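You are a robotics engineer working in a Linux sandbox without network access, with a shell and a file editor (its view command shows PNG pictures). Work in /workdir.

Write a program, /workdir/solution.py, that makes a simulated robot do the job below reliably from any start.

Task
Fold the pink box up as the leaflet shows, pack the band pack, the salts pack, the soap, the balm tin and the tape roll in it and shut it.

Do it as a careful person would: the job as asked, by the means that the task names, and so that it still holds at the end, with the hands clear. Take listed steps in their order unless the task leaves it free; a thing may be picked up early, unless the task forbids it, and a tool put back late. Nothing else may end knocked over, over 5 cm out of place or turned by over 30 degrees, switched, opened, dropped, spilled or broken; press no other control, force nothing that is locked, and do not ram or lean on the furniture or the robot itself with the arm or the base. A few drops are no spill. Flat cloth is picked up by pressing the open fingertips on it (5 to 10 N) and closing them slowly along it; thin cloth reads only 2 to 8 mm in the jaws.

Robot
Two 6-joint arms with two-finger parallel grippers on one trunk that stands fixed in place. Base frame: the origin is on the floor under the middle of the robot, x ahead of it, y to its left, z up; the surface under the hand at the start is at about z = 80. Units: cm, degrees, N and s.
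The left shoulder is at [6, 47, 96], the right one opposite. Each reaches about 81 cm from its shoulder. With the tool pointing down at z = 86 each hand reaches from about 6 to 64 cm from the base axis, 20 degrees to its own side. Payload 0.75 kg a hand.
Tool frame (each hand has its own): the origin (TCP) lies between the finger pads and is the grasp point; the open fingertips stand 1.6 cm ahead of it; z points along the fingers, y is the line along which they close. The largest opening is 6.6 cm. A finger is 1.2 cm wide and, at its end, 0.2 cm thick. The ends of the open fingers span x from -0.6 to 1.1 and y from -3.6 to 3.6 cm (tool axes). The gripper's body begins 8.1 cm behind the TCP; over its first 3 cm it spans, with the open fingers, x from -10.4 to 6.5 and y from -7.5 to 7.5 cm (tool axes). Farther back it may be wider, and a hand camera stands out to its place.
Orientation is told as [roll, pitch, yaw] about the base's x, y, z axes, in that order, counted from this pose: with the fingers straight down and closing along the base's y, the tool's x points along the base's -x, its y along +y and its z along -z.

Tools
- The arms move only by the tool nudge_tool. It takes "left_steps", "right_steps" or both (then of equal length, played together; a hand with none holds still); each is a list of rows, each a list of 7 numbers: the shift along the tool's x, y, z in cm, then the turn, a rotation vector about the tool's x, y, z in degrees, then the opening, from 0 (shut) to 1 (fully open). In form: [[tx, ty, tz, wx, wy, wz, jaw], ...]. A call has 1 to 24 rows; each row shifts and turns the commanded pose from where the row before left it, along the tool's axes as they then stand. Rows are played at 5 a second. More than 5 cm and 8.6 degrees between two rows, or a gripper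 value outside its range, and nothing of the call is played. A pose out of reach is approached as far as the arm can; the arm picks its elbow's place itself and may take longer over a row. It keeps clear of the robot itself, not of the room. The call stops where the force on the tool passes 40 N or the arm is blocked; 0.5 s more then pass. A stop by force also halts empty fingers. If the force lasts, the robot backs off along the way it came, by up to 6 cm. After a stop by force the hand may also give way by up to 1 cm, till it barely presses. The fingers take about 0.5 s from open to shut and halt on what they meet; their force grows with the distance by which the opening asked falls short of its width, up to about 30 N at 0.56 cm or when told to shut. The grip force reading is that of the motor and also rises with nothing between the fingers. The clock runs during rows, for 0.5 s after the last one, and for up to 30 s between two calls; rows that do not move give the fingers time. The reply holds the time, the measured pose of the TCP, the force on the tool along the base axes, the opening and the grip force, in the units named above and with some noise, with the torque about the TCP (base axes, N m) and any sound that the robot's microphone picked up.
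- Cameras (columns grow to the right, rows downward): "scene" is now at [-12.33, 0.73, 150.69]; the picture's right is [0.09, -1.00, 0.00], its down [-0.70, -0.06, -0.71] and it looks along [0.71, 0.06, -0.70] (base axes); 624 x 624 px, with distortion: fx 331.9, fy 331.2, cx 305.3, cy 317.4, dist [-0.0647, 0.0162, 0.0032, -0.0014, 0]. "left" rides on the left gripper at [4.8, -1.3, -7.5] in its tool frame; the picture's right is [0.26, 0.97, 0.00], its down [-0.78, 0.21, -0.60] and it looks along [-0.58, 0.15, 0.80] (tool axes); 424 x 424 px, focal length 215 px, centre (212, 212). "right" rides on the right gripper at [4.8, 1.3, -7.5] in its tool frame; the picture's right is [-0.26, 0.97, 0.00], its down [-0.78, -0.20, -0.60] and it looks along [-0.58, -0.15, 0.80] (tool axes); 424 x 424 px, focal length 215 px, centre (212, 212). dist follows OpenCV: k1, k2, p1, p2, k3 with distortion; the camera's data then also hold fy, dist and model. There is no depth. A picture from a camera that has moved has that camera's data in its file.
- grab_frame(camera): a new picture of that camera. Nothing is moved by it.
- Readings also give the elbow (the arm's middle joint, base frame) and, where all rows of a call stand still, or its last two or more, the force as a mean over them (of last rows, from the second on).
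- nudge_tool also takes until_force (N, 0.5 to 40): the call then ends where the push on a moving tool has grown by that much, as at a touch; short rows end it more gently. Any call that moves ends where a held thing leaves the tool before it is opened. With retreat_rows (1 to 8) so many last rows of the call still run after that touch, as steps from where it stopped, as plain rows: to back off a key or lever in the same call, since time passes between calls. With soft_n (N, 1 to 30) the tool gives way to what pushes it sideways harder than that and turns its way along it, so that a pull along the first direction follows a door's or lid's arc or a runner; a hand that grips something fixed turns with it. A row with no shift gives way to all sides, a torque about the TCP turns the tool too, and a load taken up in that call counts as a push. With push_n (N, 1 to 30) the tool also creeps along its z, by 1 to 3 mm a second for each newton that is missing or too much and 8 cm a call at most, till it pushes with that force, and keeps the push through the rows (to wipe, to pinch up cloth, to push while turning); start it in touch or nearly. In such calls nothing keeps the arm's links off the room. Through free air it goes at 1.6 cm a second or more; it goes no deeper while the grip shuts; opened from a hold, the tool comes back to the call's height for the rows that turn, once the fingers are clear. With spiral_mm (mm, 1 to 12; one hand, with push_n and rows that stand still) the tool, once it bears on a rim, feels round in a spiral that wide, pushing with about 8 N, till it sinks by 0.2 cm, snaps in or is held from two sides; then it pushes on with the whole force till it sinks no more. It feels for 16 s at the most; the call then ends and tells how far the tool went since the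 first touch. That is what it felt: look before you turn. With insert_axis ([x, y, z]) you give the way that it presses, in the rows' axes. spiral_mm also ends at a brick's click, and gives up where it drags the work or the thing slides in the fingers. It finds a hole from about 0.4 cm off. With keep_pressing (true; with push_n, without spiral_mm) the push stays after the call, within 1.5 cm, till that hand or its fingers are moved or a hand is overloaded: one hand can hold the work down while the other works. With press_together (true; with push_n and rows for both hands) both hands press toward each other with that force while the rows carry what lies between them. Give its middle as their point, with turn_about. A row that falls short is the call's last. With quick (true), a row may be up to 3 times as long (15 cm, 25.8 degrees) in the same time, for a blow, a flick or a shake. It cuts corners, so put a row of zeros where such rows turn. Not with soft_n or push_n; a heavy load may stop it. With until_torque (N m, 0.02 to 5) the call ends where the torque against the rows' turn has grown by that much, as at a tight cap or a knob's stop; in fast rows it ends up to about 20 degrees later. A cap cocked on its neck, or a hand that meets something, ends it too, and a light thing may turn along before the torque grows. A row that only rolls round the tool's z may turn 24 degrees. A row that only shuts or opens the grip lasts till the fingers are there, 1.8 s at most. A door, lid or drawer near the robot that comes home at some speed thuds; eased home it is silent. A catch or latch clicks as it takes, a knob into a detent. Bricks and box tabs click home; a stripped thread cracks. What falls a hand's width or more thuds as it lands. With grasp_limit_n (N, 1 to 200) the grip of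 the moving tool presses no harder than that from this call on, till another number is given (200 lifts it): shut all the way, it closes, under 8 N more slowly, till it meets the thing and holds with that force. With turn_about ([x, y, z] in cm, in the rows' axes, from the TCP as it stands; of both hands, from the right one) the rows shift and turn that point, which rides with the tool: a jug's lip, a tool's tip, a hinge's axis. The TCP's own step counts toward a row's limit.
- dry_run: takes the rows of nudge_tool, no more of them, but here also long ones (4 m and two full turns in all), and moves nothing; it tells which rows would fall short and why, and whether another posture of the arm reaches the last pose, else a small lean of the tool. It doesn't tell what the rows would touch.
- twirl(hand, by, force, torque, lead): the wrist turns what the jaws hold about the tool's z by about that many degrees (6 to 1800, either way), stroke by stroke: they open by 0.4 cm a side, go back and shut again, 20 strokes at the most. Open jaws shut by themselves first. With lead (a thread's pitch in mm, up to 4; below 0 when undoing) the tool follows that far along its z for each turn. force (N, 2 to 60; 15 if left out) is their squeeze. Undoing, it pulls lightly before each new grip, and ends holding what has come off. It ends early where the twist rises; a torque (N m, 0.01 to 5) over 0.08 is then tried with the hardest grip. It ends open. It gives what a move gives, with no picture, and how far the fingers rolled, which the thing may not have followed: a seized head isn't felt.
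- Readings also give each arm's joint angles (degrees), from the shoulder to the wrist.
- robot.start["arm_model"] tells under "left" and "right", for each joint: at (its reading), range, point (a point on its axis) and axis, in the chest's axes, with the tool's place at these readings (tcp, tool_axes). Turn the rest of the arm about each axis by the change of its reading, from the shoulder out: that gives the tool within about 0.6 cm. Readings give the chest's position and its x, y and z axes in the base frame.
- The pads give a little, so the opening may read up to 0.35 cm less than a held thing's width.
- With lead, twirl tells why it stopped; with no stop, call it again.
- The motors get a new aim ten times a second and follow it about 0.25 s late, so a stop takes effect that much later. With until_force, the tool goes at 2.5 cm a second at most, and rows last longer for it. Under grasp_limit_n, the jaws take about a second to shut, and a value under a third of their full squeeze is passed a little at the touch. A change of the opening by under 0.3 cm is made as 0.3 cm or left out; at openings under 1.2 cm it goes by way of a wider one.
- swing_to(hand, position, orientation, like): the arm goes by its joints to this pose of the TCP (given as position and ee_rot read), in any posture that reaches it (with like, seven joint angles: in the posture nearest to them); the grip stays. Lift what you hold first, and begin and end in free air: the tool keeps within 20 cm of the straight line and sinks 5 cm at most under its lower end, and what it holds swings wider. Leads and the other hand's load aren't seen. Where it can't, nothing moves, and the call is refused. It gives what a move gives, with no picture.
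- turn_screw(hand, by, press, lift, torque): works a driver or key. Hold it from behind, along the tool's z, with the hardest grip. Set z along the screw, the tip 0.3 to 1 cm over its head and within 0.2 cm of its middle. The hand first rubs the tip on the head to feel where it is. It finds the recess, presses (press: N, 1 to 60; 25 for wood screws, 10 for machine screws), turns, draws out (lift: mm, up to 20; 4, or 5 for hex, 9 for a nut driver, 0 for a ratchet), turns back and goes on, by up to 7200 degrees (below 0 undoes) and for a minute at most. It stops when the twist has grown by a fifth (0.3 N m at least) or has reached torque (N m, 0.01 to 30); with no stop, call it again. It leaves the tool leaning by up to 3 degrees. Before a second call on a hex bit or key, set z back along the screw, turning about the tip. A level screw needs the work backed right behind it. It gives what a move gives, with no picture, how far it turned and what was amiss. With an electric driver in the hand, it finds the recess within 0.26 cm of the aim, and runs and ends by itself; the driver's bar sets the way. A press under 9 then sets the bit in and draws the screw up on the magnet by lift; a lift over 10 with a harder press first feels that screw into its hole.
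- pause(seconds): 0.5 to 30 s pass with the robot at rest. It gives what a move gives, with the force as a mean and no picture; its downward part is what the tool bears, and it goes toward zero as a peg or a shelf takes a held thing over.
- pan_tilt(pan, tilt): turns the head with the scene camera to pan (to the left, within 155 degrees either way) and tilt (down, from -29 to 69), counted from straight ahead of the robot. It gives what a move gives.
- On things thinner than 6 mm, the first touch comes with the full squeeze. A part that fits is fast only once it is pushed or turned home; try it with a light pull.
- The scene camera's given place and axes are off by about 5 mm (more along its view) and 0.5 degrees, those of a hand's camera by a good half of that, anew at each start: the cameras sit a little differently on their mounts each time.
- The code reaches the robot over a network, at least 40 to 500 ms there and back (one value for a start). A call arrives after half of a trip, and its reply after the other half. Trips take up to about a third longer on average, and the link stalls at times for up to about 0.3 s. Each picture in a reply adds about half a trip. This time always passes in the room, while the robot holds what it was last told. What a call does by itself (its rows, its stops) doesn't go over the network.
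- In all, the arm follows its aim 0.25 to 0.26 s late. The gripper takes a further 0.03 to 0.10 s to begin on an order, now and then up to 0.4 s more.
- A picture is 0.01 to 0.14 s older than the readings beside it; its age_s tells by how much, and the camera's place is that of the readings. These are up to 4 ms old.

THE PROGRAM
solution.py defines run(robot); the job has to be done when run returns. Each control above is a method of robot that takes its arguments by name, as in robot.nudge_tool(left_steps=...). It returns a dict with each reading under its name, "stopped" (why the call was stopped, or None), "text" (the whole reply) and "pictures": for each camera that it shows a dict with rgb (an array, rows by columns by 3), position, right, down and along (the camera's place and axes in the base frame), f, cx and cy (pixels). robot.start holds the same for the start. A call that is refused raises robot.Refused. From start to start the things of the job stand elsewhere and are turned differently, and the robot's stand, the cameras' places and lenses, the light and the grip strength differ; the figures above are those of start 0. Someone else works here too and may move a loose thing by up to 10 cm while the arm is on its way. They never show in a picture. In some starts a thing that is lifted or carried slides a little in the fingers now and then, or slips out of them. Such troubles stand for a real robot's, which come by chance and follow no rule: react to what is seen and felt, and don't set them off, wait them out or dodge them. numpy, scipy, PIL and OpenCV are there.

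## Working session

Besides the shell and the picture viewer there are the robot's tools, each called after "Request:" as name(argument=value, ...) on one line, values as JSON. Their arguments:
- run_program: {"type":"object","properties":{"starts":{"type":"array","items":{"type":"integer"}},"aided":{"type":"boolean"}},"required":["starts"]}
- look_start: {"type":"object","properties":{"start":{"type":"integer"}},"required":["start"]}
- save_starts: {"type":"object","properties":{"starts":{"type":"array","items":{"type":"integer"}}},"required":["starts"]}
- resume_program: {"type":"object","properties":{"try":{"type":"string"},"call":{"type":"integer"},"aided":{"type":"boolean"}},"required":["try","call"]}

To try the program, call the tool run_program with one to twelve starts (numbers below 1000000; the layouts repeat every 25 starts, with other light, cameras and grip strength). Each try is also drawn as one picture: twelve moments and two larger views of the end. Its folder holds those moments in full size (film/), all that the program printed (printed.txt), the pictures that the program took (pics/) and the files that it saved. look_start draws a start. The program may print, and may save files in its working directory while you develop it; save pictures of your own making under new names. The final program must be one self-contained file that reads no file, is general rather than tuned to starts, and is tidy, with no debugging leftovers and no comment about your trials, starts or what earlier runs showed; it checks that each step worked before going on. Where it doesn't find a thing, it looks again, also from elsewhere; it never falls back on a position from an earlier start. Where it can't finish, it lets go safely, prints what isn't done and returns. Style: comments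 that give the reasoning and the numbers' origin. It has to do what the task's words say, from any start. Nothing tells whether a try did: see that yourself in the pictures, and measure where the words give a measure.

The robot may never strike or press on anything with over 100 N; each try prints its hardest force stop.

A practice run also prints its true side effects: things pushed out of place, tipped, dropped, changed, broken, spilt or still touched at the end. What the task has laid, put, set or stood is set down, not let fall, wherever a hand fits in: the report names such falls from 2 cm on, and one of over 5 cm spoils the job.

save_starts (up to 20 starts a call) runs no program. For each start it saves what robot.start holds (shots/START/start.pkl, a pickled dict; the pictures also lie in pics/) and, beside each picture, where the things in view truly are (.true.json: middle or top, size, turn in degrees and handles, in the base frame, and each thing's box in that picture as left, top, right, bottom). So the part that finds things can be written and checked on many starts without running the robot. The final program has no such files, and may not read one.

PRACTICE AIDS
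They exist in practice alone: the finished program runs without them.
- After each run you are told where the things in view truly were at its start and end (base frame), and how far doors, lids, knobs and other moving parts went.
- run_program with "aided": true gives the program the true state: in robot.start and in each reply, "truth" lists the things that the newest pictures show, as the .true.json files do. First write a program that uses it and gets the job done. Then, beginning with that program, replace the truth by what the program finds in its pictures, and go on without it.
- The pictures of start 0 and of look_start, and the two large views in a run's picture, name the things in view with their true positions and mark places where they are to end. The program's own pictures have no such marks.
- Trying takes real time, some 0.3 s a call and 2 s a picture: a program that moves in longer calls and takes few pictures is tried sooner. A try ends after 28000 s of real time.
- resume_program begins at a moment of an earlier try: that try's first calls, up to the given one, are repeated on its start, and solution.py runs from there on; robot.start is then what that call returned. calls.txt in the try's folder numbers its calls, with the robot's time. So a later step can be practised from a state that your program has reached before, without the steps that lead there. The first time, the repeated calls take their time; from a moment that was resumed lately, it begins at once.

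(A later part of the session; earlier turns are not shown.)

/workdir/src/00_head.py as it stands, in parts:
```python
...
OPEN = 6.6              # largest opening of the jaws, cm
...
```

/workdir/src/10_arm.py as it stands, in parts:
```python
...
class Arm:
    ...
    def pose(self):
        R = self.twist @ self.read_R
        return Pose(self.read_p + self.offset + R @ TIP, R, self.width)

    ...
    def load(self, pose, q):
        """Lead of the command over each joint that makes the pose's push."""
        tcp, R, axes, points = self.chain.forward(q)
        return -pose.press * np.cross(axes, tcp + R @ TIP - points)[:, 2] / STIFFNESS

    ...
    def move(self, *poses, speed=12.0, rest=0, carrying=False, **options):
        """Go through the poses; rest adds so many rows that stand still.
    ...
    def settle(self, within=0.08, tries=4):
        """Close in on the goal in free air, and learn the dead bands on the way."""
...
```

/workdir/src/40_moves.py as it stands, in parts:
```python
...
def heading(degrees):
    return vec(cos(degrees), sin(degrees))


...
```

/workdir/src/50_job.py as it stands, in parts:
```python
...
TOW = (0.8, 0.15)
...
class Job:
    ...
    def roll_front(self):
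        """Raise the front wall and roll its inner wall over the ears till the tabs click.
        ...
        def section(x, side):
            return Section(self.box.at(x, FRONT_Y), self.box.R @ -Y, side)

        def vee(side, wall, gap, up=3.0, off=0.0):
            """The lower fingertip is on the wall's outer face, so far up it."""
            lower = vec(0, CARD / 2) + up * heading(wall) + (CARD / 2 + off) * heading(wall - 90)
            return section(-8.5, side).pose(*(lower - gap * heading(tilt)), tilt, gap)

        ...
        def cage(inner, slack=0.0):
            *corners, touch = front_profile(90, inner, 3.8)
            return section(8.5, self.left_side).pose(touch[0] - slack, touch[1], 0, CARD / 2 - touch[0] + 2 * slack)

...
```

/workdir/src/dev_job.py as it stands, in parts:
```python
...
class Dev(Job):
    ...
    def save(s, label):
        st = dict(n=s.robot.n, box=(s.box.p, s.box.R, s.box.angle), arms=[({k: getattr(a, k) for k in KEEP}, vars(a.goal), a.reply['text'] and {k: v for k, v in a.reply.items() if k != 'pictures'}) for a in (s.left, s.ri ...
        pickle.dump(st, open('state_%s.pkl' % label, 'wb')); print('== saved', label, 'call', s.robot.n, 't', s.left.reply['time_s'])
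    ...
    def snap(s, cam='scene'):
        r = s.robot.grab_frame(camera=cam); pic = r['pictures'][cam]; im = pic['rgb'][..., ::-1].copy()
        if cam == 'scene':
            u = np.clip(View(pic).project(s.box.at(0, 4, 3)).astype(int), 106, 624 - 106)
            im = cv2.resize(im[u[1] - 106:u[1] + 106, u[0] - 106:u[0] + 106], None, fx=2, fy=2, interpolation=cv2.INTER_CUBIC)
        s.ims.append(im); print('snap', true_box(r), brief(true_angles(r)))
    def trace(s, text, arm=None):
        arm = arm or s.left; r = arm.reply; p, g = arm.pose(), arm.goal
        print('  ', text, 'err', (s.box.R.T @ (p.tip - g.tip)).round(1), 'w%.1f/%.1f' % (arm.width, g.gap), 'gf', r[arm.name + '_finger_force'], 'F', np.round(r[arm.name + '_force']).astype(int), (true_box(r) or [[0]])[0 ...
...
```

```bash
cd /workdir; cat src/40_moves.py src/50_job.py src/dev_job.py src/x7.py; cat mk.sh last.sh lastn.sh
```

```text
# ---------------------------------------------------------------- ways to fold a crease

def sin(degrees):
    return math.sin(math.radians(degrees))


def cos(degrees):
    return math.cos(math.radians(degrees))


def heading(degrees):
    return vec(cos(degrees), sin(degrees))


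def ramp(a, b, rows):
    """From one pose to another in so many rows."""
    return [a.toward(b, (i + 1) / rows) for i in range(rows)]


class Section:
    """Hand poses in an upright plane: u runs from the origin along out, v up from the bench.

    The fingers close in that plane. side (+1 or -1) says on which side of it the hand's
    camera is, and lean tips the hand out of it, about the line between the fingertips.
    """

    def __init__(self, origin, out, side=1, lean=0.0):
        self.origin, self.out = vec(*origin[:2], TABLE), unit(out * vec(1, 1, 0))
        self.axis = np.cross(self.out, Z)
        x = side * self.axis
        self.R = turn(self.out, lean) @ np.array([x, np.cross(-Z, x), -Z]).T

    def pose(self, u, v, tilt, gap, press=0.0, squeeze=0.0):
        """The inner fingertip is at (u, v); a positive tilt lifts the outer one."""
        T = turn(self.axis, tilt)
        tip = self.origin + u * self.out + v * Z + gap / 2 * (T @ self.out)
        return Pose(tip, T @ self.R, gap, press, squeeze)

    def bearing(self, inset, tilt, gap, press, squeeze=0.0):
        """The inner fingertip bears on the card at inset from the crease."""
        return self.pose(-inset, tip_height(tilt), tilt, gap, press, squeeze)


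def tip_height(tilt):
    """Of a fingertip's inner corner on the card: tips are 0.2 cm thick, and touch 0.1 cm early."""
    return CARD + 0.1 + 0.2 * sin(max(tilt, 0))


def stroke_path(length, inset, start, end, tilt):
    """Fold angle, tilt and opening of the hand, step by step, from start to end.

    The inner fingertip holds the card down and the outer finger has the panel's edge.
    While the panel is within 45 degrees of the closing line, the pad's friction (about
    0.85) locks the edge on the finger, and only tilting the hand carries it up. After
    that the edge slides, and closing the jaws does the rest. Past 55 degrees of tilt
    the gripper's body would near the bench, so a flat panel takes several strokes.
    """
    def edge(angle):
        return vec(inset, CARD / 2 - tip_height(tilt)) + length * heading(angle)

    depth = edge(start) @ heading(tilt + 90)        # of the edge, up the finger
    steps, sliding = [], False
    for angle in np.append(np.arange(start, end - 3, 7.0), end):
        e = edge(angle)
        if not sliding:
            tilt = math.degrees(math.atan2(e[1], e[0]) - math.asin(depth / np.linalg.norm(e)))
            sliding = angle - tilt > 45
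            if tilt > 55:
                break
        else:
            tilt = max(tilt, min(tilt + 5, 45.0))
        if angle - tilt <= 90:
            gap = e @ heading(tilt) + CARD / 2 * sin(angle - tilt)
        elif e @ heading(tilt) > 0.1:
            # The fingertip has taken over from the finger's face and pushes on the panel.
            gap = (e @ heading(angle - 90) + CARD / 2) / sin(angle - tilt)
        else:
            break                                   # the edge has met the inner finger
        steps.append((angle, tilt, gap, sliding))
    return steps


def spring_back(angle):
    """Where a crease comes to rest after being bent so far; it keeps more if held."""
    return max(0.0, 0.55 * (angle - 13))


def front_profile(wall, inner, reach):
    """Points of the front wall's outer face in its section: (u, v) of the wall's top, of
    the inner wall's top, and of the inner wall at reach from its top.

    wall and inner are the directions of the two walls; the strip between them halves the turn.
    """
    top = vec(0, CARD / 2) + WALL * heading(wall)
    strip = (wall + inner) / 2
    knee = top + (TOP_Y - INNER_Y) * heading(strip)
    return [point + CARD / 2 * heading(normal - 90) for point, normal in (
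        (top, wall), (knee, strip), (knee + reach * heading(inner), inner))]
# ---------------------------------------------------------------- the job

PRESS = 12.0        # N on the fingertip that holds the card down; its friction must bear PINCH
PINCH = 9.0         # N between the fingers while they carry a panel by its edge
TOW = (0.8, 0.15)
CLEAR = TABLE + 9   # fingertips this high pass over every wall but the upright lid


class Job:
    def __init__(self, robot):
        self.robot = robot
        self.left, self.right = Arm(robot, "left"), Arm(robot, "right")
        self.box = None

    # ------------------------------------------------------------ folding

    def across(self, name, side=1, lean=0.0, beyond=0.0):
        """The section through the middle of a crease, or of a line so far beyond it."""
        panel = PANELS[name]
        R, t = self.box.frames()[panel.parent]
        middle = panel.pivot + beyond * panel.out
        if name.startswith("wing"):
            middle[1] = 22.2        # the wing's edge is straight only from 18.3 to 26.1
        return Section(R @ middle + t, R @ panel.out, side, lean)

    def grasp_for(self, name, tilts):
        """Side and lean with which the arm gets through the tilts at its ease."""
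        def merit(grasp):
            section = self.across(name, *grasp)
            ease = self.left.ease([section.bearing(1.5, t, 6.0, 0) for t in tilts])
            return min(ease, 8) - abs(grasp[1]) / 5 + ease / 100
        return max(((side, lean) for side in (1, -1) for lean in (0, 14, -14, 24, -24)), key=merit)

    def stroke(self, section, length, start, end, inset, hold, tilt):
        """One pinch of a panel between its edge and the card inside its crease.

        Returns by how many degrees a flat panel wants another tilt at the next try.
        """
        arm = self.left
        inset = min(inset, OPEN - 0.55 - length * cos(start) - CARD / 2 * sin(start))
        steps = stroke_path(length, inset, start, end, tilt)
        # The outer finger comes down well outside the panel, and then moves in.
        wide = min(1.2, max(0.0, inset - 0.6)) if start > 35 else 1.2
        arm.move(section.pose(wide - inset, 6.5, tilt, OPEN), section.pose(wide - inset, 1.6, tilt, OPEN),
                 section.pose(-inset, 1.1, tilt, OPEN))
        if start < 20:
            arm.settle(0.12, 2)
        arm.move(*ramp(arm.goal, section.bearing(inset, tilt, OPEN, PRESS), 3))
        spare, amiss = 0.0, 0.0
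        if not steps[0][3]:
            # The jaws close till the outer finger has the edge, and tell where it lies.
            before = arm.pose()
            stopped = not arm.move(arm.goal.but(squeeze=OPEN), rest=4, grasp_limit_n=PINCH + 2)
            now = arm.pose()
            slid = (now.tip - before.tip) @ section.out + (before.gap - now.gap) / 2
            spare = now.gap - steps[0][2]
            if start < 4 and spare < -1.2:
                amiss = -0.6        # the outer fingertip went over the card
            if stopped or start < 4 and slid > 0.9:
                amiss = 0.6         # it stuck on the bench, and the inner one slid
            self.trace("pinch slid %.2f spare %.2f amiss %.1f" % (slid, spare, amiss))
            section.origin += section.out * ((now.tip - section.origin) @ section.out - now.gap / 2 + inset)
            arm.goal = section.bearing(inset, tilt, now.gap, PRESS, OPEN)
        if not amiss:
            # While the edge is locked on the finger the jaws keep their force; once it
            # slides, they have to close in step with the arm.
            path = []
            for i, (angle, t, gap, sliding) in enumerate(steps):
                # The hand tows the blank inward: the bench's friction then adds to the
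                # force on the edge, and takes from that on the inner fingertip.
                if not sliding:
                    section.origin -= section.out * (TOW[1] if i else TOW[0])
                path.append(section.bearing(inset, t, gap + (0 if sliding else spare), PRESS + 2,
                                            0.1 if sliding else 0.7 if angle - t > 28 else OPEN))
            done = arm.move(*ramp(arm.goal, path[0], 2), *ramp(path[0], path[1], 2), *path[2:],
                            speed=6, grasp_limit_n=PINCH)
            if done and hold:
                arm.wait(hold)
            self.trace("stroke %.0f" % steps[-1][0])
            # The panel is eased back to rest while the blank is still held, or it would jump.
            back = [section.bearing(inset, t, min(OPEN, gap + 0.4), 4) for angle, t, gap, _ in steps
                    if angle > spring_back(steps[-1][0]) - 7]
            if done:
                arm.move(*back[::-1], speed=8)
        # Jaws that open while tilted would drive the lower finger into the bench: lift first.
        lifted = arm.goal.but(0.8 * Z, gap=arm.width, press=0.0, squeeze=0.0)
        arm.move(*ramp(arm.goal.but(gap=arm.width, squeeze=0.0), lifted, 2),
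                 lifted.but(1.5 * Z, gap=min(OPEN, arm.width + 1.5)), section.pose(-inset, 7.5, 0, OPEN))
        return amiss

    def fold(self, name, least, end, hold=3.0):
        """Fold a panel till it stays at least so far up, bending it to end for that.

        The card keeps about 0.55 of a fold, and 0.6 of one that is held for some seconds.
        """
        arm = self.left
        crease, hinges, beyond, lead, inset = name, [name], 0.0, 0.0, None
        length = PANELS[name].length
        if name == "inner":         # the two creases of the wall's top act as one between them
            crease, hinges, beyond, length, inset = "top", ["top", "inner"], 0.33, 5.1, 4.0
        elif name == "front":       # the bent top of the wall serves as its edge
            length, lead, inset = 5.1, 0.0, 2.0
        grasp = self.grasp_for(crease, range(-3, 58, 10))
        arm.travel(self.across(crease, *grasp, beyond).pose(-2, 7.5, 0, OPEN), CLEAR)
        # On a flat panel the outer fingertip has to hover below the card's face: of the
        # 2.6 degrees that the card's thickness makes across the jaws, it takes four fifths.
        dip = -1.8
        for _ in range(10):
            self.look(arm, hinges)
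            angle = max(0.0, sum(self.box.angle[h] for h in hinges))
            if angle >= least:
                return
            dip += self.stroke(self.across(crease, *grasp, beyond), length, angle + lead, end + lead,
                               inset or length + 0.2, hold if angle > 22 else 0,
                               min(1.0, dip + angle / 4))
        raise Trouble("the %s panel would not fold" % name)

    def fold_ear(self, name, least=62.0):
        """One fingertip pins the floor in the corner and the other swings the ear round it."""
        arm = self.left
        sx, sy = (1 if name[-1] == "+" else -1), (1 if name.startswith("back") else -1)

        def path(side):
            along, inward = self.box.R @ vec(0, -sy, 0), self.box.R @ vec(-sx, 0, 0)
            # The ear ends on the pinning finger, 145 degrees round. A finger widens by
            # 2.5 cm toward the camera; where that side faces the wall, the hand leans off it.
            pin = self.box.at(sx * HALF_X, sy * EAR_Y) + 3.3 * along + 2.4 * inward
            toward = side * np.cross(-along, Z) @ inward
            lean = 0.0 if toward > 0 else -14.0 * side
            return [Section(pin, -cos(a) * along - sin(a) * inward, side, lean).bearing(0, 4, gap, 9)
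                    for a, gap in ((54, 6.5), (32, 6.4), (10, 5.8), (-10, 5.0), (-28, 3.8),
                                   (-42, 2.6), (-50, 1.4), (-55, 0.4))], lean

        side = max((1, -1), key=lambda s: min(arm.ease(path(s)[0]), 8) - abs(path(s)[1]) / 10)
        for attempt in range(4):
            arm.travel(path(side)[0][0].but(7 * Z, press=0), TABLE + 7)
            self.look(arm, [name])
            poses = path(side)[0]
            arm.move(poses[0].but(0.8 * Z, press=0))
            done = arm.move(*ramp(arm.goal, poses[0], 2), *poses[1:], speed=6, rest=5, grasp_limit_n=9)
            self.trace("ear")
            if done:
                arm.move(*[p.but(press=4) for p in poses[-2:-5:-1]])
            arm.move(arm.goal.but(0.6 * Z, press=0), arm.goal.but(7 * Z, press=0))
            arm.grip(OPEN)
            self.look(arm, [name])
            if self.box.angle[name] >= least:
                return
        raise Trouble("the %s would not fold" % name)

    def roll_front(self):
        """Raise the front wall and roll its inner wall over the ears till the tabs click.

        The wall springs back, so the right hand holds it up, with the inner wall half
        over, till the left hand has come from pinning the floor and squeezes it home.
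        """
        left, right = self.left, self.right

        def section(x, side):
            return Section(self.box.at(x, FRONT_Y), self.box.R @ -Y, side)

        def vee(side, wall, gap, up=3.0, off=0.0):
            """The lower fingertip is on the wall's outer face, so far up it."""
            lower = vec(0, CARD / 2) + up * heading(wall) + (CARD / 2 + off) * heading(wall - 90)
            return section(-8.5, side).pose(*(lower - gap * heading(tilt)), tilt, gap)

        tilt = -42.0
        side = max((1, -1), key=lambda s: right.ease([vee(s, 45, OPEN), vee(s, 90, 2)]))
        print(side, [right.ease([vee(s, 45, OPEN), vee(s, 90, 2)]) for s in (1, -1)])
        pin = Pose(self.box.at(4, 4, CARD), self.box.R @ DOWN, 3.0, PRESS + 3)
        left.travel(pin.but(8 * Z, press=0), CLEAR)
        self.look(left, ["front"])
        pin.tip = self.box.at(4, 4, CARD)
        left.move(pin.but(0.8 * Z, press=0))
        left.move(*ramp(left.goal, pin, 3))
        wall = self.box.angle["front"]
        right.travel(vee(side, wall, OPEN, 9.0, 0.6), TABLE + 14)
        self.look(right, ["front"], first=True)
        right.move(vee(side, wall, OPEN, 6.0, 0.6))
        right.settle(0.15)
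        right.move(vee(side, wall, OPEN, 3.0, 0.6), speed=6)
        self.trace("vee", right)
        right.move(*[vee(side, a, OPEN) for a in np.linspace(wall, 92, 6)], speed=4, rest=2)
        self.trace("wall up", right)
        self.snap("right")
        right.move(*[vee(side, 92, gap, up) for gap, up in ((5.5, 2.8), (4.5, 2.6), (3.5, 2.3), (2.7, 2.3))], speed=2, rest=2)
        self.trace("half over", right)
        self.snap("right"); self.save("half")

        def cage(inner, slack=0.0):
            *corners, touch = front_profile(90, inner, 3.8)
            return section(8.5, self.left_side).pose(touch[0] - slack, touch[1], 0, CARD / 2 - touch[0] + 2 * slack)

        self.left_side = 1 if section(0, 1).R[:, 0] @ X < 0 else -1
        left.move(*ramp(left.goal, pin.but(0.8 * Z, press=0), 2), pin.but(8.5 * Z, press=0))
        self.trace("unpinned")
        wide = cage(215, 1.1)
        left.move(wide.but(6 * Z))
        left.settle(0.15)
        self.snap("left")
        left.move(wide, speed=6)
        self.trace("straddled")
        left.move(*[cage(a) for a in (225, 240)], speed=2, grasp_limit_n=200)
        self.trace("240")
        right.move(vee(side, 92, 4.0, 2.3, 0.5))
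        right.move(right.goal.but(-8 * right.goal.R[:, 2]))
        left.move(*[cage(a) for a in (255, 270)], speed=2)
        self.trace("270")
        left.move(left.goal.but(squeeze=OPEN), rest=5)
        self.trace("squeezed")
        left.move(left.goal.but(gap=3, squeeze=0))
        left.move(left.goal.but(7 * Z))
        left.grip(OPEN)
        right.travel(Pose([30, -35, 105], DOWN, OPEN), 100)
        self.look(left, ["front", "top", "inner"])

    def drag(self, x, y, yaw):
        """Slide the blank, with both fingertips pressed on its floor."""
        arm = self.left
        arm.travel(Pose(self.box.at(0, 0, 7), self.box.R @ DOWN, OPEN), TABLE + 7)
        self.look(arm, [])
        start = Pose(self.box.at(0, 0, CARD), self.box.R @ DOWN, OPEN, 8)
        arm.move(start.but(0.8 * Z, press=0))
        arm.move(*ramp(arm.goal, start, 2), start.but(tip=vec(x, y, TABLE + CARD), R=turn(Z, yaw) @ DOWN), speed=5)
        self.trace("dragged")
        arm.move(arm.goal.but(7 * Z, press=0))
        self.box = Box(x, y, yaw)



    def place(self, x, y, yaw):
        """Move the box by its near side wall."""
        arm = self.left
        goal = Box(x, y, yaw)

        def holding(box, side):
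            return Section(box.at(-HALF_X, 0), box.R @ -X, side).pose(0, 2.8, 0, 0)

        side = max((1, -1), key=lambda s: arm.ease([holding(b, s) for b in (self.box, goal)]))
        arm.travel(holding(self.box, side).but(5 * Z, gap=OPEN), CLEAR)
        self.look(arm, ["side-"])
        start, end = holding(self.box, side), holding(goal, side)
        lean = self.box.R @ -X * 3.8 * cos(self.box.angle["side-"])
        arm.move(start.but(lean + 3.5 * Z, gap=5), start.but(lean, gap=5))
        arm.move(start, speed=4, rest=4, grasp_limit_n=14)
        # Lifted a little, the box rubs on the bench with its own weight only.
        arm.move(start.but(0.6 * Z), end.but(0.6 * Z), end, speed=6)
        arm.settle(0.2, 2)
        lean = goal.R @ -X * 3.8 * cos(self.box.angle["side-"])
        arm.move(end.but(lean, gap=5), speed=4)
        arm.move(end.but(lean + 5 * Z, gap=5), end.but(5 * Z, gap=OPEN))
        self.box.p, self.box.R = goal.p, goal.R
        self.look(arm, ["side-"])

    def straighten(self, name):
        """Stand a side wall upright between the fingers: it then sags back by 10 degrees only."""
        arm = self.left
        side = self.grasp_for(name, [0])[0]
        arm.travel(self.across(name, side).pose(-2.8, 8, 0, OPEN), CLEAR)
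        self.look(arm, [name])
        section = self.across(name, side)
        arm.move(section.pose(-2.8, 2.8, 0, OPEN))
        arm.move(section.pose(-0.7, 2.8, 0, 0.9), speed=4, rest=3)
        arm.move(section.pose(-2.8, 2.8, 0, OPEN), section.pose(-2.8, 8, 0, OPEN))
        self.look(arm, [name])
class Counted:
    def __init__(s, robot, n=0): s._r = robot; s.n = n; s.start = robot.start; s.Refused = robot.Refused; s.last = robot.start
    def __getattr__(s, k):
        f = getattr(s._r, k)
        def g(**kw):
            r = f(**kw); s.n += 1; s.last = r
            if r.get('stopped'): print('   STOP', s.n, r['stopped'][:110])
            if r.get('sound'): print('   SOUND', s.n, r['sound'])
            if 'out of reach' in r['text']: print('   REACH', s.n)
            return r
        return g
KEEP = ('command', 'q_command', 'learnt', 'twist', 'offset', 'mount', 'q')
class Dev(Job):
    def __init__(s, robot):
        super().__init__(Counted(robot)); s.ims = []; s.log = []; s.verbose = False
        for a in (s.left, s.right):
            def mv(*p, _a=a, _m=a.move, **k):
                r = _m(*p, **k)
                if s.verbose: s.trace('mv%d P%.0f lead%s' % (s.robot.n, _a.goal.press, np.degrees(_a.q_command - _a.q).round(1)), _a)
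                return r
            a.move = mv
    def save(s, label):
        st = dict(n=s.robot.n, box=(s.box.p, s.box.R, s.box.angle), arms=[({k: getattr(a, k) for k in KEEP}, vars(a.goal), a.reply['text'] and {k: v for k, v in a.reply.items() if k != 'pictures'}) for a in (s.left, s.right)])
        pickle.dump(st, open('state_%s.pkl' % label, 'wb')); print('== saved', label, 'call', s.robot.n, 't', s.left.reply['time_s'])
    def load(s, run, label):
        st = pickle.load(open('/workdir/runs/%s/state_%s.pkl' % (run, label), 'rb'))
        s.robot.n = st['n']; s.box = Box(0, 0, 0); s.box.p, s.box.R, s.box.angle = st['box']
        for a, (d, g, reply) in zip((s.left, s.right), st['arms']):
            a.take(reply); vars(a).update(d); a.goal = Pose(**g)
    def begin(s):
        st = s.robot.start
        for a in (s.left, s.right): a.mount = find_mount(View(st['pictures'][a.name], a))
        v = View(st['pictures']['scene']); b, _ = find_blank(v)
        v.spread = np.r_[np.radians([.1] * 3), [.1] * 3]
        s.box = fit([v], b, slide=2, spin=4, reach=(5, 3, 2, 2))
        s.look(s.left, [], first=True, pic=st['pictures']['left'])
        s.right.travel(Pose([30, -35, 105], DOWN, OPEN), 100)
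    def look(s, arm, hinges, first=False, pic=None):
        tr = {}; tb = None; before = dict(s.box.angle); guess = s.box.p.copy(), s.box.R.copy()
        if pic is None:
            r = s.robot.grab_frame(camera=arm.name); pic = r['pictures'][arm.name]
            tr = true_angles(r); tb = true_box(r); s.box.angle.update(tr)
            guess = s.box.p.copy(), s.box.R.copy()
            if tb: s.box.p, s.box.R = vec(*tb[0][:2], TABLE), turn(Z, tb[1])
        v = View(pic, arm); v.spread = np.r_[np.radians([4 if first else 1.5] * 3), [.3] * 3]
        s.log.append(dict(pic=pic, reply={k: x for k, x in arm.reply.items() if k != 'pictures'}, arm=arm.name, cal=(arm.twist, arm.offset, arm.mount), p=guess[0], R=guess[1], before=before, true=dict(s.box.angle), tb=tb, hinges=hinges))
        s.box = fit([v], s.box, None, slide=1.5 if first else .3, spin=3 if first else .6, reach=(30, 20, 12, 7, 4, 2.5, 2.5))
        if s.box.quality > .5:
            arm.twist = rot(v.correction()[0]) @ arm.twist; arm.offset = v.pivot - arm.read_p; arm.goal = arm.pose().but(gap=arm.goal.gap)
        print('look', s.robot.n, 'q%.2f' % s.box.quality, s.box.count, 'tw', np.degrees(rotvec(arm.twist)).round(1), 'box', s.box.p[:2].round(1), '%.1f' % s.box.yaw, tb and (tb[0][:2], tb[1]), ' '.join('%s=%.0f' % (h, s.box.angle[h]) for h in hinges))
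        s.ims.append(draw(v, s.box, 1.0, str(s.robot.n)))
    def snap(s, cam='scene'):
        r = s.robot.grab_frame(camera=cam); pic = r['pictures'][cam]; im = pic['rgb'][..., ::-1].copy()
        if cam == 'scene':
            u = np.clip(View(pic).project(s.box.at(0, 4, 3)).astype(int), 106, 624 - 106)
            im = cv2.resize(im[u[1] - 106:u[1] + 106, u[0] - 106:u[0] + 106], None, fx=2, fy=2, interpolation=cv2.INTER_CUBIC)
        s.ims.append(im); print('snap', true_box(r), brief(true_angles(r)))
    def trace(s, text, arm=None):
        arm = arm or s.left; r = arm.reply; p, g = arm.pose(), arm.goal
        print('  ', text, 'err', (s.box.R.T @ (p.tip - g.tip)).round(1), 'w%.1f/%.1f' % (arm.width, g.gap), 'gf', r[arm.name + '_finger_force'], 'F', np.round(r[arm.name + '_force']).astype(int), (true_box(r) or [[0]])[0][:2], brief({k: v for k, v in true_angles(r).items() if abs(v - s.box.angle[k]) > 2}, 0))
    def end(s, n=4):
        ims = s.ims[-12:]
        while len(ims) % n: ims.append(ims[0] * 0)
        if ims: cv2.imwrite('sheet.png', np.vstack([np.hstack(ims[i:i + n]) for i in range(0, len(ims), n)]))
        pickle.dump(s.log, open('log.pkl', 'wb'))
        print(' ' * 2500)
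def run(robot):
    J = Dev(robot)
    try: script(J)
    except Exception:
        import traceback; print(traceback.format_exc()[-900:])
    finally: J.end()
def script(J):
    J.begin()
    cx, cy0 = J.box.p[:2]
    near, cy = np.clip(cx, 39.5, 44.5), max(cy0 + 1.5, 22)
    if J.left.ease([J.across('side-', *J.grasp_for('side-', range(-3, 58, 10))).bearing(1.5, t, 6, 0) for t in range(-3, 58, 10)]) < 0:
        J.drag(near, cy, J.box.yaw)
    J.fold('side-', 77, 138, 8); J.save('side-')
    J.place(39.5, cy, 0)
    J.fold('side+', 77, 138, 8); J.save('sides')
    for e in ('front ear+', 'back ear+'): J.fold_ear(e)
    J.place(near, cy, 0)
    for e in ('front ear-', 'back ear-'): J.fold_ear(e)
    J.snap(); J.save('ears')
    J.place(39.5, cy, 0)
    J.straighten('side+')
    J.fold('inner', 75, 160); J.snap(); J.save('inner')
    J.fold('front', 38, 88); J.snap(); J.save('front')
    J.place(39.5, max(22, cy0 - 9.5), 0); J.save('placed')
    J.roll_front(); J.snap(); J.save('roll')
cd /workdir; cat src/[0-5]*.py src/dbg.py src/dev_job.py src/$1.py > solution.py
cd /workdir; d=$(ls -d runs/* | tail -1); echo $d; grep -v '^          *$' $d/printed.txt | cut -c1-260 | tail -${1:-60}; cp $d/sheet.png v/a.png 2>/dev/null
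cd /workdir; for d in $(ls -d runs/* | tail -$1); do echo "#### $d"; grep -v '^          *$' $d/printed.txt | grep -E "${3:-.}" | cut -c1-220 | tail -${2:-60}; done
```

```bash
cd /workdir; cat src/30_vision.py src/dbg.py; cat dev.py; cat src/x8.py src/x9.py
```

```text
# ---------------------------------------------------------------- pictures

def sample(image, uv):
    """Bilinear lookup at pixel coordinates of any shape."""
    flat = np.ascontiguousarray(uv, np.float32).reshape(-1, uv.shape[-2], 2)
    out = cv2.remap(image, flat, None, cv2.INTER_LINEAR, borderMode=cv2.BORDER_REPLICATE)
    return out.reshape(uv.shape[:-1] + image.shape[2:])


def disc(radius):
    return cv2.getStructuringElement(cv2.MORPH_ELLIPSE, (2 * radius + 1,) * 2)


class View:
    """A picture with the best guess of where its camera truly was."""

    def __init__(self, picture, arm=None):
        self.arm, self.rgb = arm, np.asarray(picture["rgb"])
        self.f = vec(picture["f"], picture.get("fy", picture["f"]))
        self.centre = vec(picture["cx"], picture["cy"]) - 0.5
        self.dist = np.array(picture.get("dist", np.zeros(5)), float)
        self.p = np.array(picture["position"], float)
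        self.R = orthonormal(np.array([picture[k] for k in ("right", "down", "along")]).T)
        self.pivot = self.p
        if arm:
            self.read = arm.read_p, arm.read_R
            lever = self.p - arm.read_p + arm.read_R @ arm.mount
            self.pivot = arm.read_p + arm.offset
            self.p, self.R = self.pivot + arm.twist @ lever, arm.twist @ self.R
        self.given = self.p, self.R
        # Logarithms make the contrasts independent of exposure and colour cast.
        log = np.log(cv2.GaussianBlur(self.rgb.astype(np.float32), (0, 0), 0.8) + 12)
        self.log = log
        self.light = log.mean(2)
        self.pink = log[..., 0] + log[..., 2] - 2 * log[..., 1]
        # The robot is nearly black: broad dark patches may hide anything.
        bright = np.percentile(self.rgb.max(2), 90)
        dark = (cv2.blur(self.rgb.max(2), (3, 3)) < 0.42 * bright) & (self.pink < 0.22)
        self.dark = cv2.morphologyEx(dark.astype(np.uint8), cv2.MORPH_OPEN, disc(3))
        self.hidden = cv2.dilate(self.dark, disc(4))
        if arm:
            pose = arm.pose()
            for s in (-1, 1):
                tip = pose.tip + pose.R @ vec(0, s * pose.gap / 2, -0.2)
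                cv2.circle(self.hidden, tuple(int(v) for v in self.project(tip)), 16, 1, -1)

    def depth(self, points):
        return (points - self.p) @ self.R[:, 2]

    def project(self, points):
        c = (points - self.p) @ self.R
        xy = np.clip(c[..., :2] / np.maximum(c[..., 2:], 1e-3), -2, 2)
        if self.dist.any():
            k1, k2, p1, p2, k3 = self.dist
            x, y = xy[..., 0], xy[..., 1]
            r2 = x * x + y * y
            k = 1 + r2 * (k1 + r2 * (k2 + r2 * k3))
            xy = np.stack([x * k + 2 * p1 * x * y + p2 * (r2 + 2 * x * x),
                           y * k + 2 * p2 * x * y + p1 * (r2 + 2 * y * y)], -1)
        return xy * self.f + self.centre

    def rays(self, uv):
        K = np.array([[self.f[0], 0, self.centre[0]], [0, self.f[1], self.centre[1]], [0, 0, 1]])
        xy = cv2.undistortPoints(np.array(uv, float).reshape(-1, 1, 2), K, self.dist)[:, 0]
        return np.c_[xy, np.ones(len(xy))] @ self.R.T

    def inside(self, uv, margin=3):
        return ((uv > margin) & (uv < vec(*self.light.shape[::-1]) - 1 - margin)).all(-1)

    def shift(self, spin, move):
        """Correct the camera's pose by a turn about its pivot and a shift."""
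        R = rot(spin)
        self.p, self.R = self.pivot + move + R @ (self.p - self.pivot), R @ self.R
        self.pivot = self.pivot + move

    def correction(self):
        """Turn and shift of the camera since the picture was taken."""
        p, R = self.given
        spin = self.R @ R.T
        return rotvec(spin), self.p - p - (np.eye(3) - spin.T) @ (self.p - self.pivot)

    def from_above(self, image, xs, ys, z):
        """The image laid on a level grid, and which cells it shows."""
        grid = np.stack([*np.meshgrid(xs, ys), np.full((len(ys), len(xs)), z)], -1)
        uv = self.project(grid)
        return sample(image, uv), self.inside(uv) & (self.depth(grid) > 2)


def find_mount(view):
    """The hand camera's offset on its mount, from where it sees the open fingertips.

    The outlines are those of the fingers in the left camera; the right one is its mirror.
    """
    arm = view.arm
    outlines = ([(104, 151.3), (139.2, 148.2), (137.3, 169.5), (118.3, 203.5)],
                [(277.5, 242.6), (271.5, 200.6), (279.6, 183.6), (312.6, 202.6)])
    light = view.light if arm.name == "left" else view.light[:, ::-1].copy()
    shifts = np.stack(np.meshgrid(*[np.arange(-16, 16.1, 0.5)] * 2), -1)
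    across, targets = [], []
    for side, outline in zip((-1, 1), np.array(outlines)):
        score = 0.0
        for a, b in zip(outline[:-1], outline[1:]):
            n = unit(vec(b[1] - a[1], a[0] - b[0]))
            uv = shifts[:, :, None] + np.linspace(a, b, 14)[2:-2]
            score = score + (sample(light, uv + n) - sample(light, uv - n)).mean(-1)
        uv = outline[1:3].mean(0) + shifts.reshape(-1, 2)[score.argmax()]
        if arm.name == "right":
            uv[0], side = light.shape[1] - 1 - uv[0], -side
        ray = unit(view.rays(uv)[0])
        pose = arm.pose()
        across.append(np.eye(3) - np.outer(ray, ray))
        targets.append(across[-1] @ (pose.tip + side * pose.gap / 2 * pose.R[:, 1] - view.p))
    move = np.linalg.lstsq(np.vstack(across), np.concatenate(targets), rcond=None)[0]
    return arm.mount + arm.pose().R.T @ move


def find_blank(view):
    """The flat blank in a scene picture: its outline is slid and turned over the pink."""
    cell = 0.5
    xs, ys = np.arange(-10, 110, cell), np.arange(-50, 100, cell)
    pink, seen = view.from_above(view.pink, xs, ys, TABLE)
    seen &= view.from_above(view.dark, xs, ys, TABLE)[0] == 0
    # The card reads about 0.35 and the bench about -0.15.
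    vote = (np.clip((pink - 0.1) / 0.15, -1, 1) * seen).astype(np.float32)
    best = (-np.inf,)
    for yaw in range(-180, 180, 3):
        shape = np.zeros((145, 145), np.uint8)
        for panel in PANELS.values():
            corners = panel.outline @ turn(Z, yaw)[:2, :2].T / cell + 72
            cv2.fillPoly(shape, [np.round(corners * 16).astype(np.int32)], 1, shift=4)
        template = 2.0 * shape - cv2.dilate(shape, disc(5))
        _, score, _, (i, j) = cv2.minMaxLoc(
            cv2.matchTemplate(vote, template.astype(np.float32), cv2.TM_CCORR))
        best = max(best, (score / np.abs(template).sum(), xs[i + 72], ys[j + 72], yaw))
    return Box(*best[1:]), best[0]


# ---------------------------------------------------------------- fitting the model

def edge_samples():
    """Points along the cut edges and creases: panel, place, direction, normal, is crease."""
    rows = []
    for name, panel in PANELS.items():
        for crease, edges in enumerate((panel.cuts, panel.creases)):
            for a, b, n in edges:
                length = np.linalg.norm(b - a)
                count = max(1, round(length / (1.4 if length > 8 else 0.8)))
                rows += [(list(PANELS).index(name), *(a + (b - a) * (i + 0.5) / count),
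                          *unit(b - a), *n, crease) for i in range(count) if length > 1]
    return np.array(rows)


SAMPLES = edge_samples()
OWNER, IS_CREASE = SAMPLES[:, 0].astype(int), SAMPLES[:, 7] > 0


def lineage(name):
    return [] if name == "floor" else [name] + lineage(PANELS[name].parent)


MOVED_BY = np.array([[hinge in lineage(name) for hinge in HINGES] for name in PANELS])


def covered(points, owner, eye, frames):
    """Which points another panel hides from the eye."""
    out = np.zeros(len(points), bool)
    for k, (name, panel) in enumerate(PANELS.items()):
        R, t = frames[name]
        e, local = (eye - t) @ R, (points - t) @ R
        face = CARD if e[2] > CARD / 2 else 0.0
        behind = (face - local[:, 2]) * np.sign(e[2] - face) > 0.12
        f = (e[2] - face) / np.where(behind, e[2] - local[:, 2], 1.0)
        hit = e[:2] + f[:, None] * (local[:, :2] - e[:2])
        sides = np.roll(panel.hull, -1, 0) - panel.hull
        d = hit[:, None] - panel.hull
        within = (sides[:, 0] * d[..., 1] - sides[:, 1] * d[..., 0]) / np.hypot(*sides.T)
        out |= behind & (within.min(1) > -0.05) & (owner != k)
    return out


class Edges:
    """The model's edges as one view should see them."""

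    def __init__(self, view, box, only=None):
        frames = box.frames()
        Rs = np.array([frames[name][0] for name in PANELS])[OWNER]
        ts = np.array([frames[name][1] for name in PANELS])[OWNER]
        flat = np.c_[SAMPLES[:, 1:3], np.full(len(SAMPLES), CARD / 2)]
        middle = np.einsum("nij,nj->ni", Rs, flat) + ts
        facing = np.einsum("ni,ni->n", view.p - middle, Rs[:, :, 2])
        # What shows is the outline of the face that is turned to the camera.
        points = middle + np.sign(facing)[:, None] * CARD / 2 * Rs[:, :, 2]
        uv = view.project(points)
        along = view.project(points + 0.05 * np.einsum("nij,nj->ni", Rs[:, :, :2], SAMPLES[:, 3:5]))
        out = view.project(points + 0.05 * np.einsum("nij,nj->ni", Rs[:, :, :2], SAMPLES[:, 5:7]))
        along, out = (along - uv) / 0.05, (out - uv) / 0.05
        stretch = np.linalg.norm(along, axis=1)
        along /= stretch[:, None] + 1e-9
        normal = np.c_[along[:, 1], -along[:, 0]]
        scale = (normal * out).sum(1)           # pixels a cm, across the edge
        normal *= np.sign(scale)[:, None]
        angles = np.array([box.angle.get(name, 0.0) for name in PANELS])[OWNER]
        keep = view.inside(uv) & (view.depth(points) > 3) & (stretch > 1.2)
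        keep &= ~IS_CREASE | ((facing > 0) & (np.abs(angles) < 100) & (np.abs(scale) > 2))
        if only is not None:
            keep &= only[OWNER]
        keep[keep] = ~covered(points[keep], OWNER[keep], view.p, frames)
        self.view, self.frames, self.index = view, frames, np.flatnonzero(keep)
        self.owner, self.crease, self.scale = OWNER[keep], IS_CREASE[keep], np.abs(scale[keep])
        self.points, self.uv = points[keep], uv[keep]
        self.along, self.normal, self.angle = along[keep], normal[keep], angles[keep]

    def response(self, offsets):
        """How much the picture looks like each edge (0 to 1), at offsets across it."""
        view = self.view
        uv = self.uv[:, None] + offsets[None, :, None] * self.normal[:, None]
        n, t = self.normal[:, None], self.along[:, None]

        def strip(image, across):
            return sum(sample(image, uv + across * n + k * t) for k in (-2.0, 0.0, 2.0)) / 3

        # A cut edge has card on its inner side and something else, or other light, beyond.
        pink_in, pink_out = strip(view.pink, -1.3), strip(view.pink, 1.3)
        step = strip(view.light, -1.1) - strip(view.light, 1.1)
        cut = (np.maximum(pink_in - pink_out, 0) / 0.25 + np.abs(step) / 0.12)
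        cut *= np.clip((strip(view.pink, -2.5) - 0.05) / 0.15, 0, 1)
        # A crease is a faint dark band about half a centimetre wide.
        half = np.clip(0.42 * self.scale, 2, 9)[:, None, None]
        band = (strip(view.light, -half) + strip(view.light, half)) / 2 - strip(view.light, 0)
        fold = np.maximum(band, 0) / 0.03 * (np.minimum(pink_in, pink_out) > 0.15)
        value = np.where(self.crease[:, None], fold, cut)
        known = view.inside(uv) & (sample(view.hidden, uv) == 0)
        return value / (1 + value) * known, known

    def by_motion(self):
        """Pixels across each edge for a cm of motion of its point, along the base axes."""
        return np.stack([((self.view.project(self.points + 0.01 * e) - self.uv)
                          * self.normal).sum(1) / 0.01 for e in np.eye(3)], 1)


def fit(views, box, loose=None, slide=0.5, spin=1.5, lift=0.0, reach=(12, 7, 4, 2.5, 2.5)):
    """Move the model, and correct the cameras, till its edges lie on those of the pictures.

    loose gives the creases that may have changed, each with its spread in degrees; slide
    (cm), spin and lift (degrees) are the spreads of the box's pose. Returns the new box,
    with box.found, the share of each panel's edges in view that was found, and
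    box.spread, what is left of the creases' spreads.
    """
    loose = loose or {}
    before, box = box, box.copy()
    free = [h for h in HINGES if h in loose]
    spreads = [[math.radians(lift) + 1e-5] * 2 + [math.radians(spin) + 1e-5]
               + [slide + 1e-4] * 2 + [0.2 * lift + 1e-4], np.radians([loose[h] for h in free])]
    spreads = np.concatenate(spreads + [view.spread for view in views])
    first = 6 + len(free)
    for width in reach:
        offsets = np.linspace(-width, width, int(min(61, 6 * width + 1)) | 1)
        rows, misses, weights, owners = [], [], [], []
        for k, view in enumerate(views):
            edges = Edges(view, box)
            if not len(edges.uv):
                continue
            value, known = edges.response(offsets)
            peak = np.zeros_like(known)
            peak[:, 1:-1] = ((value[:, 1:-1] >= value[:, :-2]) & (value[:, 1:-1] > value[:, 2:])
                             & known[:, :-2] & known[:, 2:])
            liked = value * peak * np.exp(-0.5 * (offsets / width) ** 2)
            best, i = liked.argmax(1), np.arange(len(value))
            a, b, c = (value[i, np.clip(best + d, 0, len(offsets) - 1)] for d in (-1, 0, 1))
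            fine = np.clip(0.5 * (a - c) / np.minimum(a - 2 * b + c, -1e-6), -0.5, 0.5)
            weight = np.clip((b * peak[i, best] - 0.25) / 0.3, 0, 1)
            weight *= np.where(edges.crease, np.where(np.abs(edges.angle) < 20, 0.5, 0.15), 1.0)
            g = edges.by_motion()
            J = np.zeros((len(g), len(spreads)))
            J[:, :3], J[:, 3:6] = np.cross(edges.points - box.p, g), g
            for j, hinge in enumerate(free):
                R, t = edges.frames[hinge]
                panel = PANELS[hinge]
                J[:, 6 + j] = (np.cross(edges.points - R @ panel.pivot - t, g) @ (R @ panel.axis)
                               * MOVED_BY[edges.owner, HINGES.index(hinge)])
            J[:, first + 6 * k:first + 6 * k + 6] = -np.c_[np.cross(edges.points - view.pivot, g), g]
            shown = known[:, len(offsets) // 2] | (weight > 0)
            rows.append(J[shown])
            misses.append((offsets[best] + fine * (offsets[1] - offsets[0]))[shown])
            weights.append(weight[shown])
            owners.append(np.where(edges.crease, -1, edges.owner)[shown])
        if not rows:
            raise Trouble("the box is out of sight")
        J, miss, weight, owner = (np.concatenate(v) for v in (rows, misses, weights, owners))
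        gone = np.concatenate([rotvec(box.R @ before.R.T), box.p - before.p,
                               np.radians([box.angle[h] - before.angle[h] for h in free])]
                              + [np.concatenate(view.correction()) for view in views])
        d = np.zeros(len(spreads))
        for tight in (1.0, 0.7, 0.5, 0.35, 0.3, 0.3):
            # Neighbouring samples err alike, so each counts as if it were 2 px off.
            w = weight / (1 + ((miss - J @ d) / (tight * width)) ** 2) ** 2 / max(2, width / 3) ** 2
            H = (J.T * w) @ J + np.diag(spreads ** -2.0)
            d = np.linalg.solve(H, (J.T * w) @ miss - gone / spreads ** 2)
        box.R, box.p = rot(d[:3]) @ box.R, box.p + d[3:6]
        for j, hinge in enumerate(free):
            box.angle[hinge] += math.degrees(d[6 + j])
        for k, view in enumerate(views):
            view.shift(*d[first + 6 * k:first + 6 * k + 6].reshape(2, 3))
    good = (weight > 0) & (np.abs(miss - J @ d) < 1.5)
    box.found = {name: (int(good[owner == k].sum()), int((owner == k).sum()))
                 for k, name in enumerate(PANELS)}
    box.quality = float(good.mean()) if len(good) else 0.0
    box.count = int(good.sum())
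    left = np.degrees(np.sqrt(np.diag(np.linalg.inv(H))))
    box.spread = dict(zip(free, left[6:first]))
    return box


import pickle, time
np.set_printoptions(precision=2, suppress=True, linewidth=220)
def draw(view, box, k=1.5, text=''):
    im = cv2.resize(view.rgb[..., ::-1].copy(), None, fx=k, fy=k, interpolation=cv2.INTER_CUBIC)
    if box is not None:
        e = Edges(view, box)
        if len(e.uv):
            v, known = e.response(np.array([-1., 0, 1]))
            for uv, c, val, kn in zip(e.uv, e.crease, v.max(1), known[:, 1]):
                col = (128, 128, 128) if not kn else (0, 0, 255) if val < .3 else (255, 100, 0) if c else (0, 200, 0)
                cv2.circle(im, tuple(int(round(x * 8)) for x in (uv + .5) * k - .5), 12, col, -1, cv2.LINE_AA, 3)
    for i, t in enumerate(text.split('\n')):
        cv2.putText(im, t, (3, 14 + 15 * i), 0, .45, (0, 0, 0), 3); cv2.putText(im, t, (3, 14 + 15 * i), 0, .45, (0, 255, 255), 1)
    return im
TRUE = {'left side': 'side-', 'right side': 'side+', 'left front ear': 'front ear-', 'right front ear': 'front ear+', 'left back ear': 'back ear-', 'right back ear': 'back ear+',
        'front wall': 'front', 'wall top': 'top', 'inner wall': 'inner', 'back wall': 'back', 'lid': 'lid', 'lid flap': 'flap', 'left lid wing': 'wing-', 'right lid wing': 'wing+'}
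def true_angles(reply):
    return {TRUE[d['name'][9:]]: d['now'] for d in reply.get('truth', []) if d['name'][9:] in TRUE and d['name'].startswith('pink box')}
def true_box(reply):
    for d in reply.get('truth', []):
        if d['name'] == 'pink box': return d['centre'], d['yaw'], d['tilt']
def brief(a, least=1.5): return ' '.join('%s=%.0f' % (k.replace(' ear', 'E'), v) for k, v in a.items() if abs(v) >= least)
# offline helpers
import glob,pickle,json,sys
for f in sorted(glob.glob('/workdir/src/[0-5]*.py')): exec(compile(open(f).read(),f,'exec'))
exec(open('/workdir/src/dbg.py').read())
def truth(i):
    t={}
    for c in ('scene','left','right'):
        t.update({d['name']:d for d in json.load(open(f'/workdir/shots/{i}/pics/000_{c}.true.json'))['things']})
    return t
class Fake:
    def __init__(s,start): s.start=start
def tile(ims,n,path='/workdir/v/a.png'):
    H=max(i.shape[0] for i in ims);W=max(i.shape[1] for i in ims)
    ims=[np.pad(i,((0,H-i.shape[0]),(0,W-i.shape[1]),(0,0))) for i in ims]
    while len(ims)%n: ims.append(ims[0]*0)
    cv2.imwrite(path,np.vstack([np.hstack(ims[i:i+n]) for i in range(0,len(ims),n)]))
def attempt(J, name, grasp, tilt, press, p1, p2, pause=0):
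    arm = J.left
    length = PANELS[name].length
    tb = true_box(arm.reply)
    if tb: J.box.p, J.box.R = vec(*tb[0][:2], TABLE), turn(Z, tb[1])
    s = J.across(name, *grasp); o0 = s.origin.copy()
    inset = min(1.5, OPEN - 0.45 - length)
    def rep(text):
        now = arm.pose(); sg = np.sign(now.R[:, 1] @ s.out)
        rt = math.degrees(math.asin(now.R[2, 1] * sg)); tb = true_box(arm.reply)
        sh = (vec(*tb[0][:2], TABLE) - J.box.p) @ s.out if tb else 0
        i, o = (now.tip + k * sg * now.gap / 2 * now.R[:, 1] - o0 for k in (-1, 1))
        th = true_angles(arm.reply).get(name, np.nan)
        print('  %-8s rt %.1f th %.1f w %.2f | in u %.2f v %.2f | out r %.2f a %.1f | box %.1f gf %.0f' % (text, rt, th, now.gap, i @ s.out - sh, i[2], np.hypot(o @ s.out - sh, o[2] - .15), math.degrees(math.atan2(o[2] - .15, o @ s.out - sh)), sh, arm.reply['left_finger_force']), np.round(arm.reply['left_force']).astype(int))
        return th
    print(name, tilt, press, p1, p2)
    arm.move(s.pose(-inset, 1.1, tilt, OPEN)); arm.settle(0.12, 2); rep('hover')
    arm.move(*ramp(arm.goal, s.bearing(inset, tilt, OPEN, press), 3)); rep('press')
    arm.move(arm.goal.but(squeeze=OPEN), rest=4, grasp_limit_n=p1); rep('pinch')
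    now = arm.pose()
    s.origin += s.out * ((now.tip - s.origin) @ s.out - now.gap / 2 + inset)
    arm.goal = s.bearing(inset, tilt, now.gap, press, OPEN)
    for t in (1, 4, 8, 12, 16, 21):
        arm.move(*ramp(arm.goal, s.bearing(inset, t, now.gap, press + 3, OPEN), 1), grasp_limit_n=p2); th = rep('t%d' % t)
        if t == 4 and pause: arm.wait(pause); rep('pause')
        if arm.width < now.gap - 1: break
    w = arm.width
    lifted = arm.goal.but(0.8 * Z, gap=arm.width, press=0.0, squeeze=0.0)
    arm.move(*ramp(arm.goal.but(gap=arm.width, squeeze=0.0), lifted, 2), lifted.but(.5 * Z, gap=min(OPEN, w + 1)), s.pose(-inset, 3, 0, OPEN))
def script(J):
    J.begin()
    for name in ('side-', 'side+'):
        grasp = J.grasp_for(name, range(-3, 30, 10)); print(name, grasp)
        for v in [(-2.1, 12, 9, 9, 4), (-2.1, 16, 6, 6, 0)]:
            J.left.travel(J.across(name, *grasp).pose(-2, 7.5, 0, OPEN), TABLE + 7); J.look(J.left, [name])
            attempt(J, name, grasp, *v)
def script(J):
    J.begin()
    cx, cy0 = J.box.p[:2]
    near, cy = np.clip(cx, 39.5, 44.5), max(cy0 + 1.5, 22)
    def f(n, *a):
        print('FOLD', n)
        try: J.fold(n, *a)
        except Trouble as e: print('FAIL', e)
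    f('side-', 70, 138, 0)
    J.place(39.5, cy, 0); J.save('far')
    for n in ('side+', 'inner', 'wing+', 'flap', 'wing-'): f(n, 15, 60, 0)
```

View /workdir/start0/pics/000_scene.png

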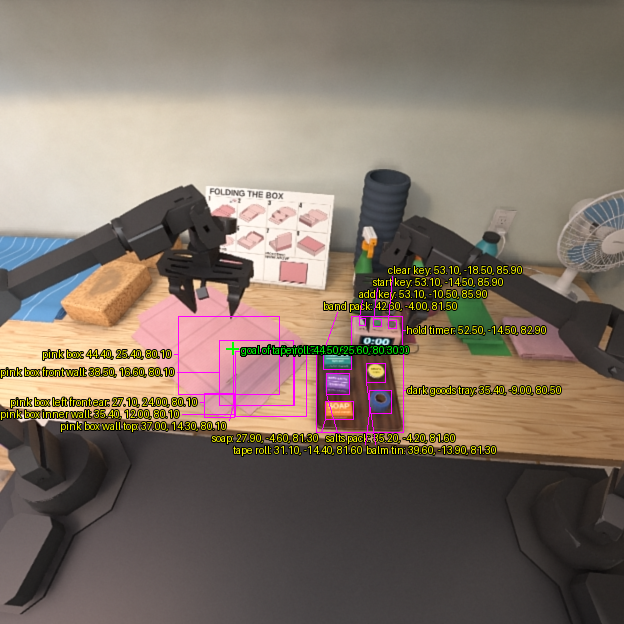

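```bash
cd /workdir; python3 - <<'E'
import re
s=open('src/50_job.py').read()
s=s.replace("TOW = (0.8, 0.15)\n","")
s=s.replace("""                # The hand tows the blank inward: the bench's friction then adds to the
                # force on the edge, and takes from that on the inner fingertip.
                if not sliding:
                    section.origin -= section.out * (TOW[1] if i else TOW[0])
""","")
s=s.replace("""        def vee(side, wall, gap, up=3.0, off=0.0):""","""        def vee(side, wall, gap, up=3.8, off=0.0, press=0.0):""")
s=s.replace("""pose(*(lower - gap * heading(tilt)), tilt, gap)""","""pose(*(lower - gap * heading(tilt)), tilt, gap, press)""")
a=s.index("        right.move(vee(side, wall, OPEN, 3.0, 0.6), speed=6)"); b=s.index("        def cage(inner")
s=s[:a]+'''        right.move(vee(side, wall, OPEN, 3.4, 0.6), speed=6)
        self.trace("vee", right)
        right.move(*[vee(side, a, OPEN) for a in np.linspace(wall, 90, 6)], speed=4, rest=2)
        self.trace("wall up", right)
        right.settle(0.1, 3)
        self.trace("settled", right)
        self.snap("right")
        right.move(*[vee(side, 91, gap, 4.0) for gap in (4.5, 3.0, 2.2)], speed=2, rest=2)
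        right.settle(0.1, 2)
        self.trace("2.2", right)
        right.move(vee(side, 92, 1.6, 4.0, press=6), speed=2, rest=2)
        self.trace("half over", right)
        self.snap("right"); self.save("half")

'''+s[b:]
open('src/50_job.py','w').write(s)
E
cat > src/x10.py <<'E'
def script(J):
    J.load('028_start16', 'placed')
    J.roll_front(); J.snap(); J.save('roll')
E
sh mk.sh x10; python3 -c "
import json
for d in json.load(open('shots/16/pics/000_scene.true.json'))['things']:
    if 'pink box' in d['name'] or 'goal' in d['name']: print(d)
" | cut -c1-330 | head -24
```

```text
{'name': 'pink box', 'centre': [49.6, 24.3, 80.1], 'size': [22.3, 16.3, 0.3], 'yaw': -3.0, 'tilt': 0, 'foot_top_z': [80.0, 80.3], 'box': [200, 296, 280, 364]}
{'name': 'pink box inside', 'top': [49.6, 24.5, 80.3], 'size': [19.6, 12.6], 'yaw': -3.0}
{'name': 'pink box left front ear', 'centre': [35.4, 14.3, 80.1], 'handles': [[36.3, 12.0, 80.1]], 'moves': 'turns', 'axis': [-1.0, 0.05, 0.0], 'pivot': [35.5, 17.2, 80.1], 'now': -0.0, 'shut_open': [90.0, 0.0], 'box': [257, 364, 286, 381]}
{'name': 'pink box left side', 'centre': [36.0, 25.0, 80.1], 'moves': 'turns', 'axis': [0.05, 1.0, 0.0], 'pivot': [38.4, 24.9, 80.1], 'now': 0.0, 'shut_open': [90.0, 0.0], 'box': [195, 355, 262, 379]}
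{'name': 'pink box left back ear', 'centre': [36.6, 35.6, 80.1], 'handles': [[37.6, 37.6, 80.1]], 'moves': 'turns', 'axis': [1.0, -0.05, 0.0], 'pivot': [36.3, 32.8, 80.1], 'now': 0.0, 'shut_open': [90.0, 0.0], 'box': [175, 354, 201, 371]}
```

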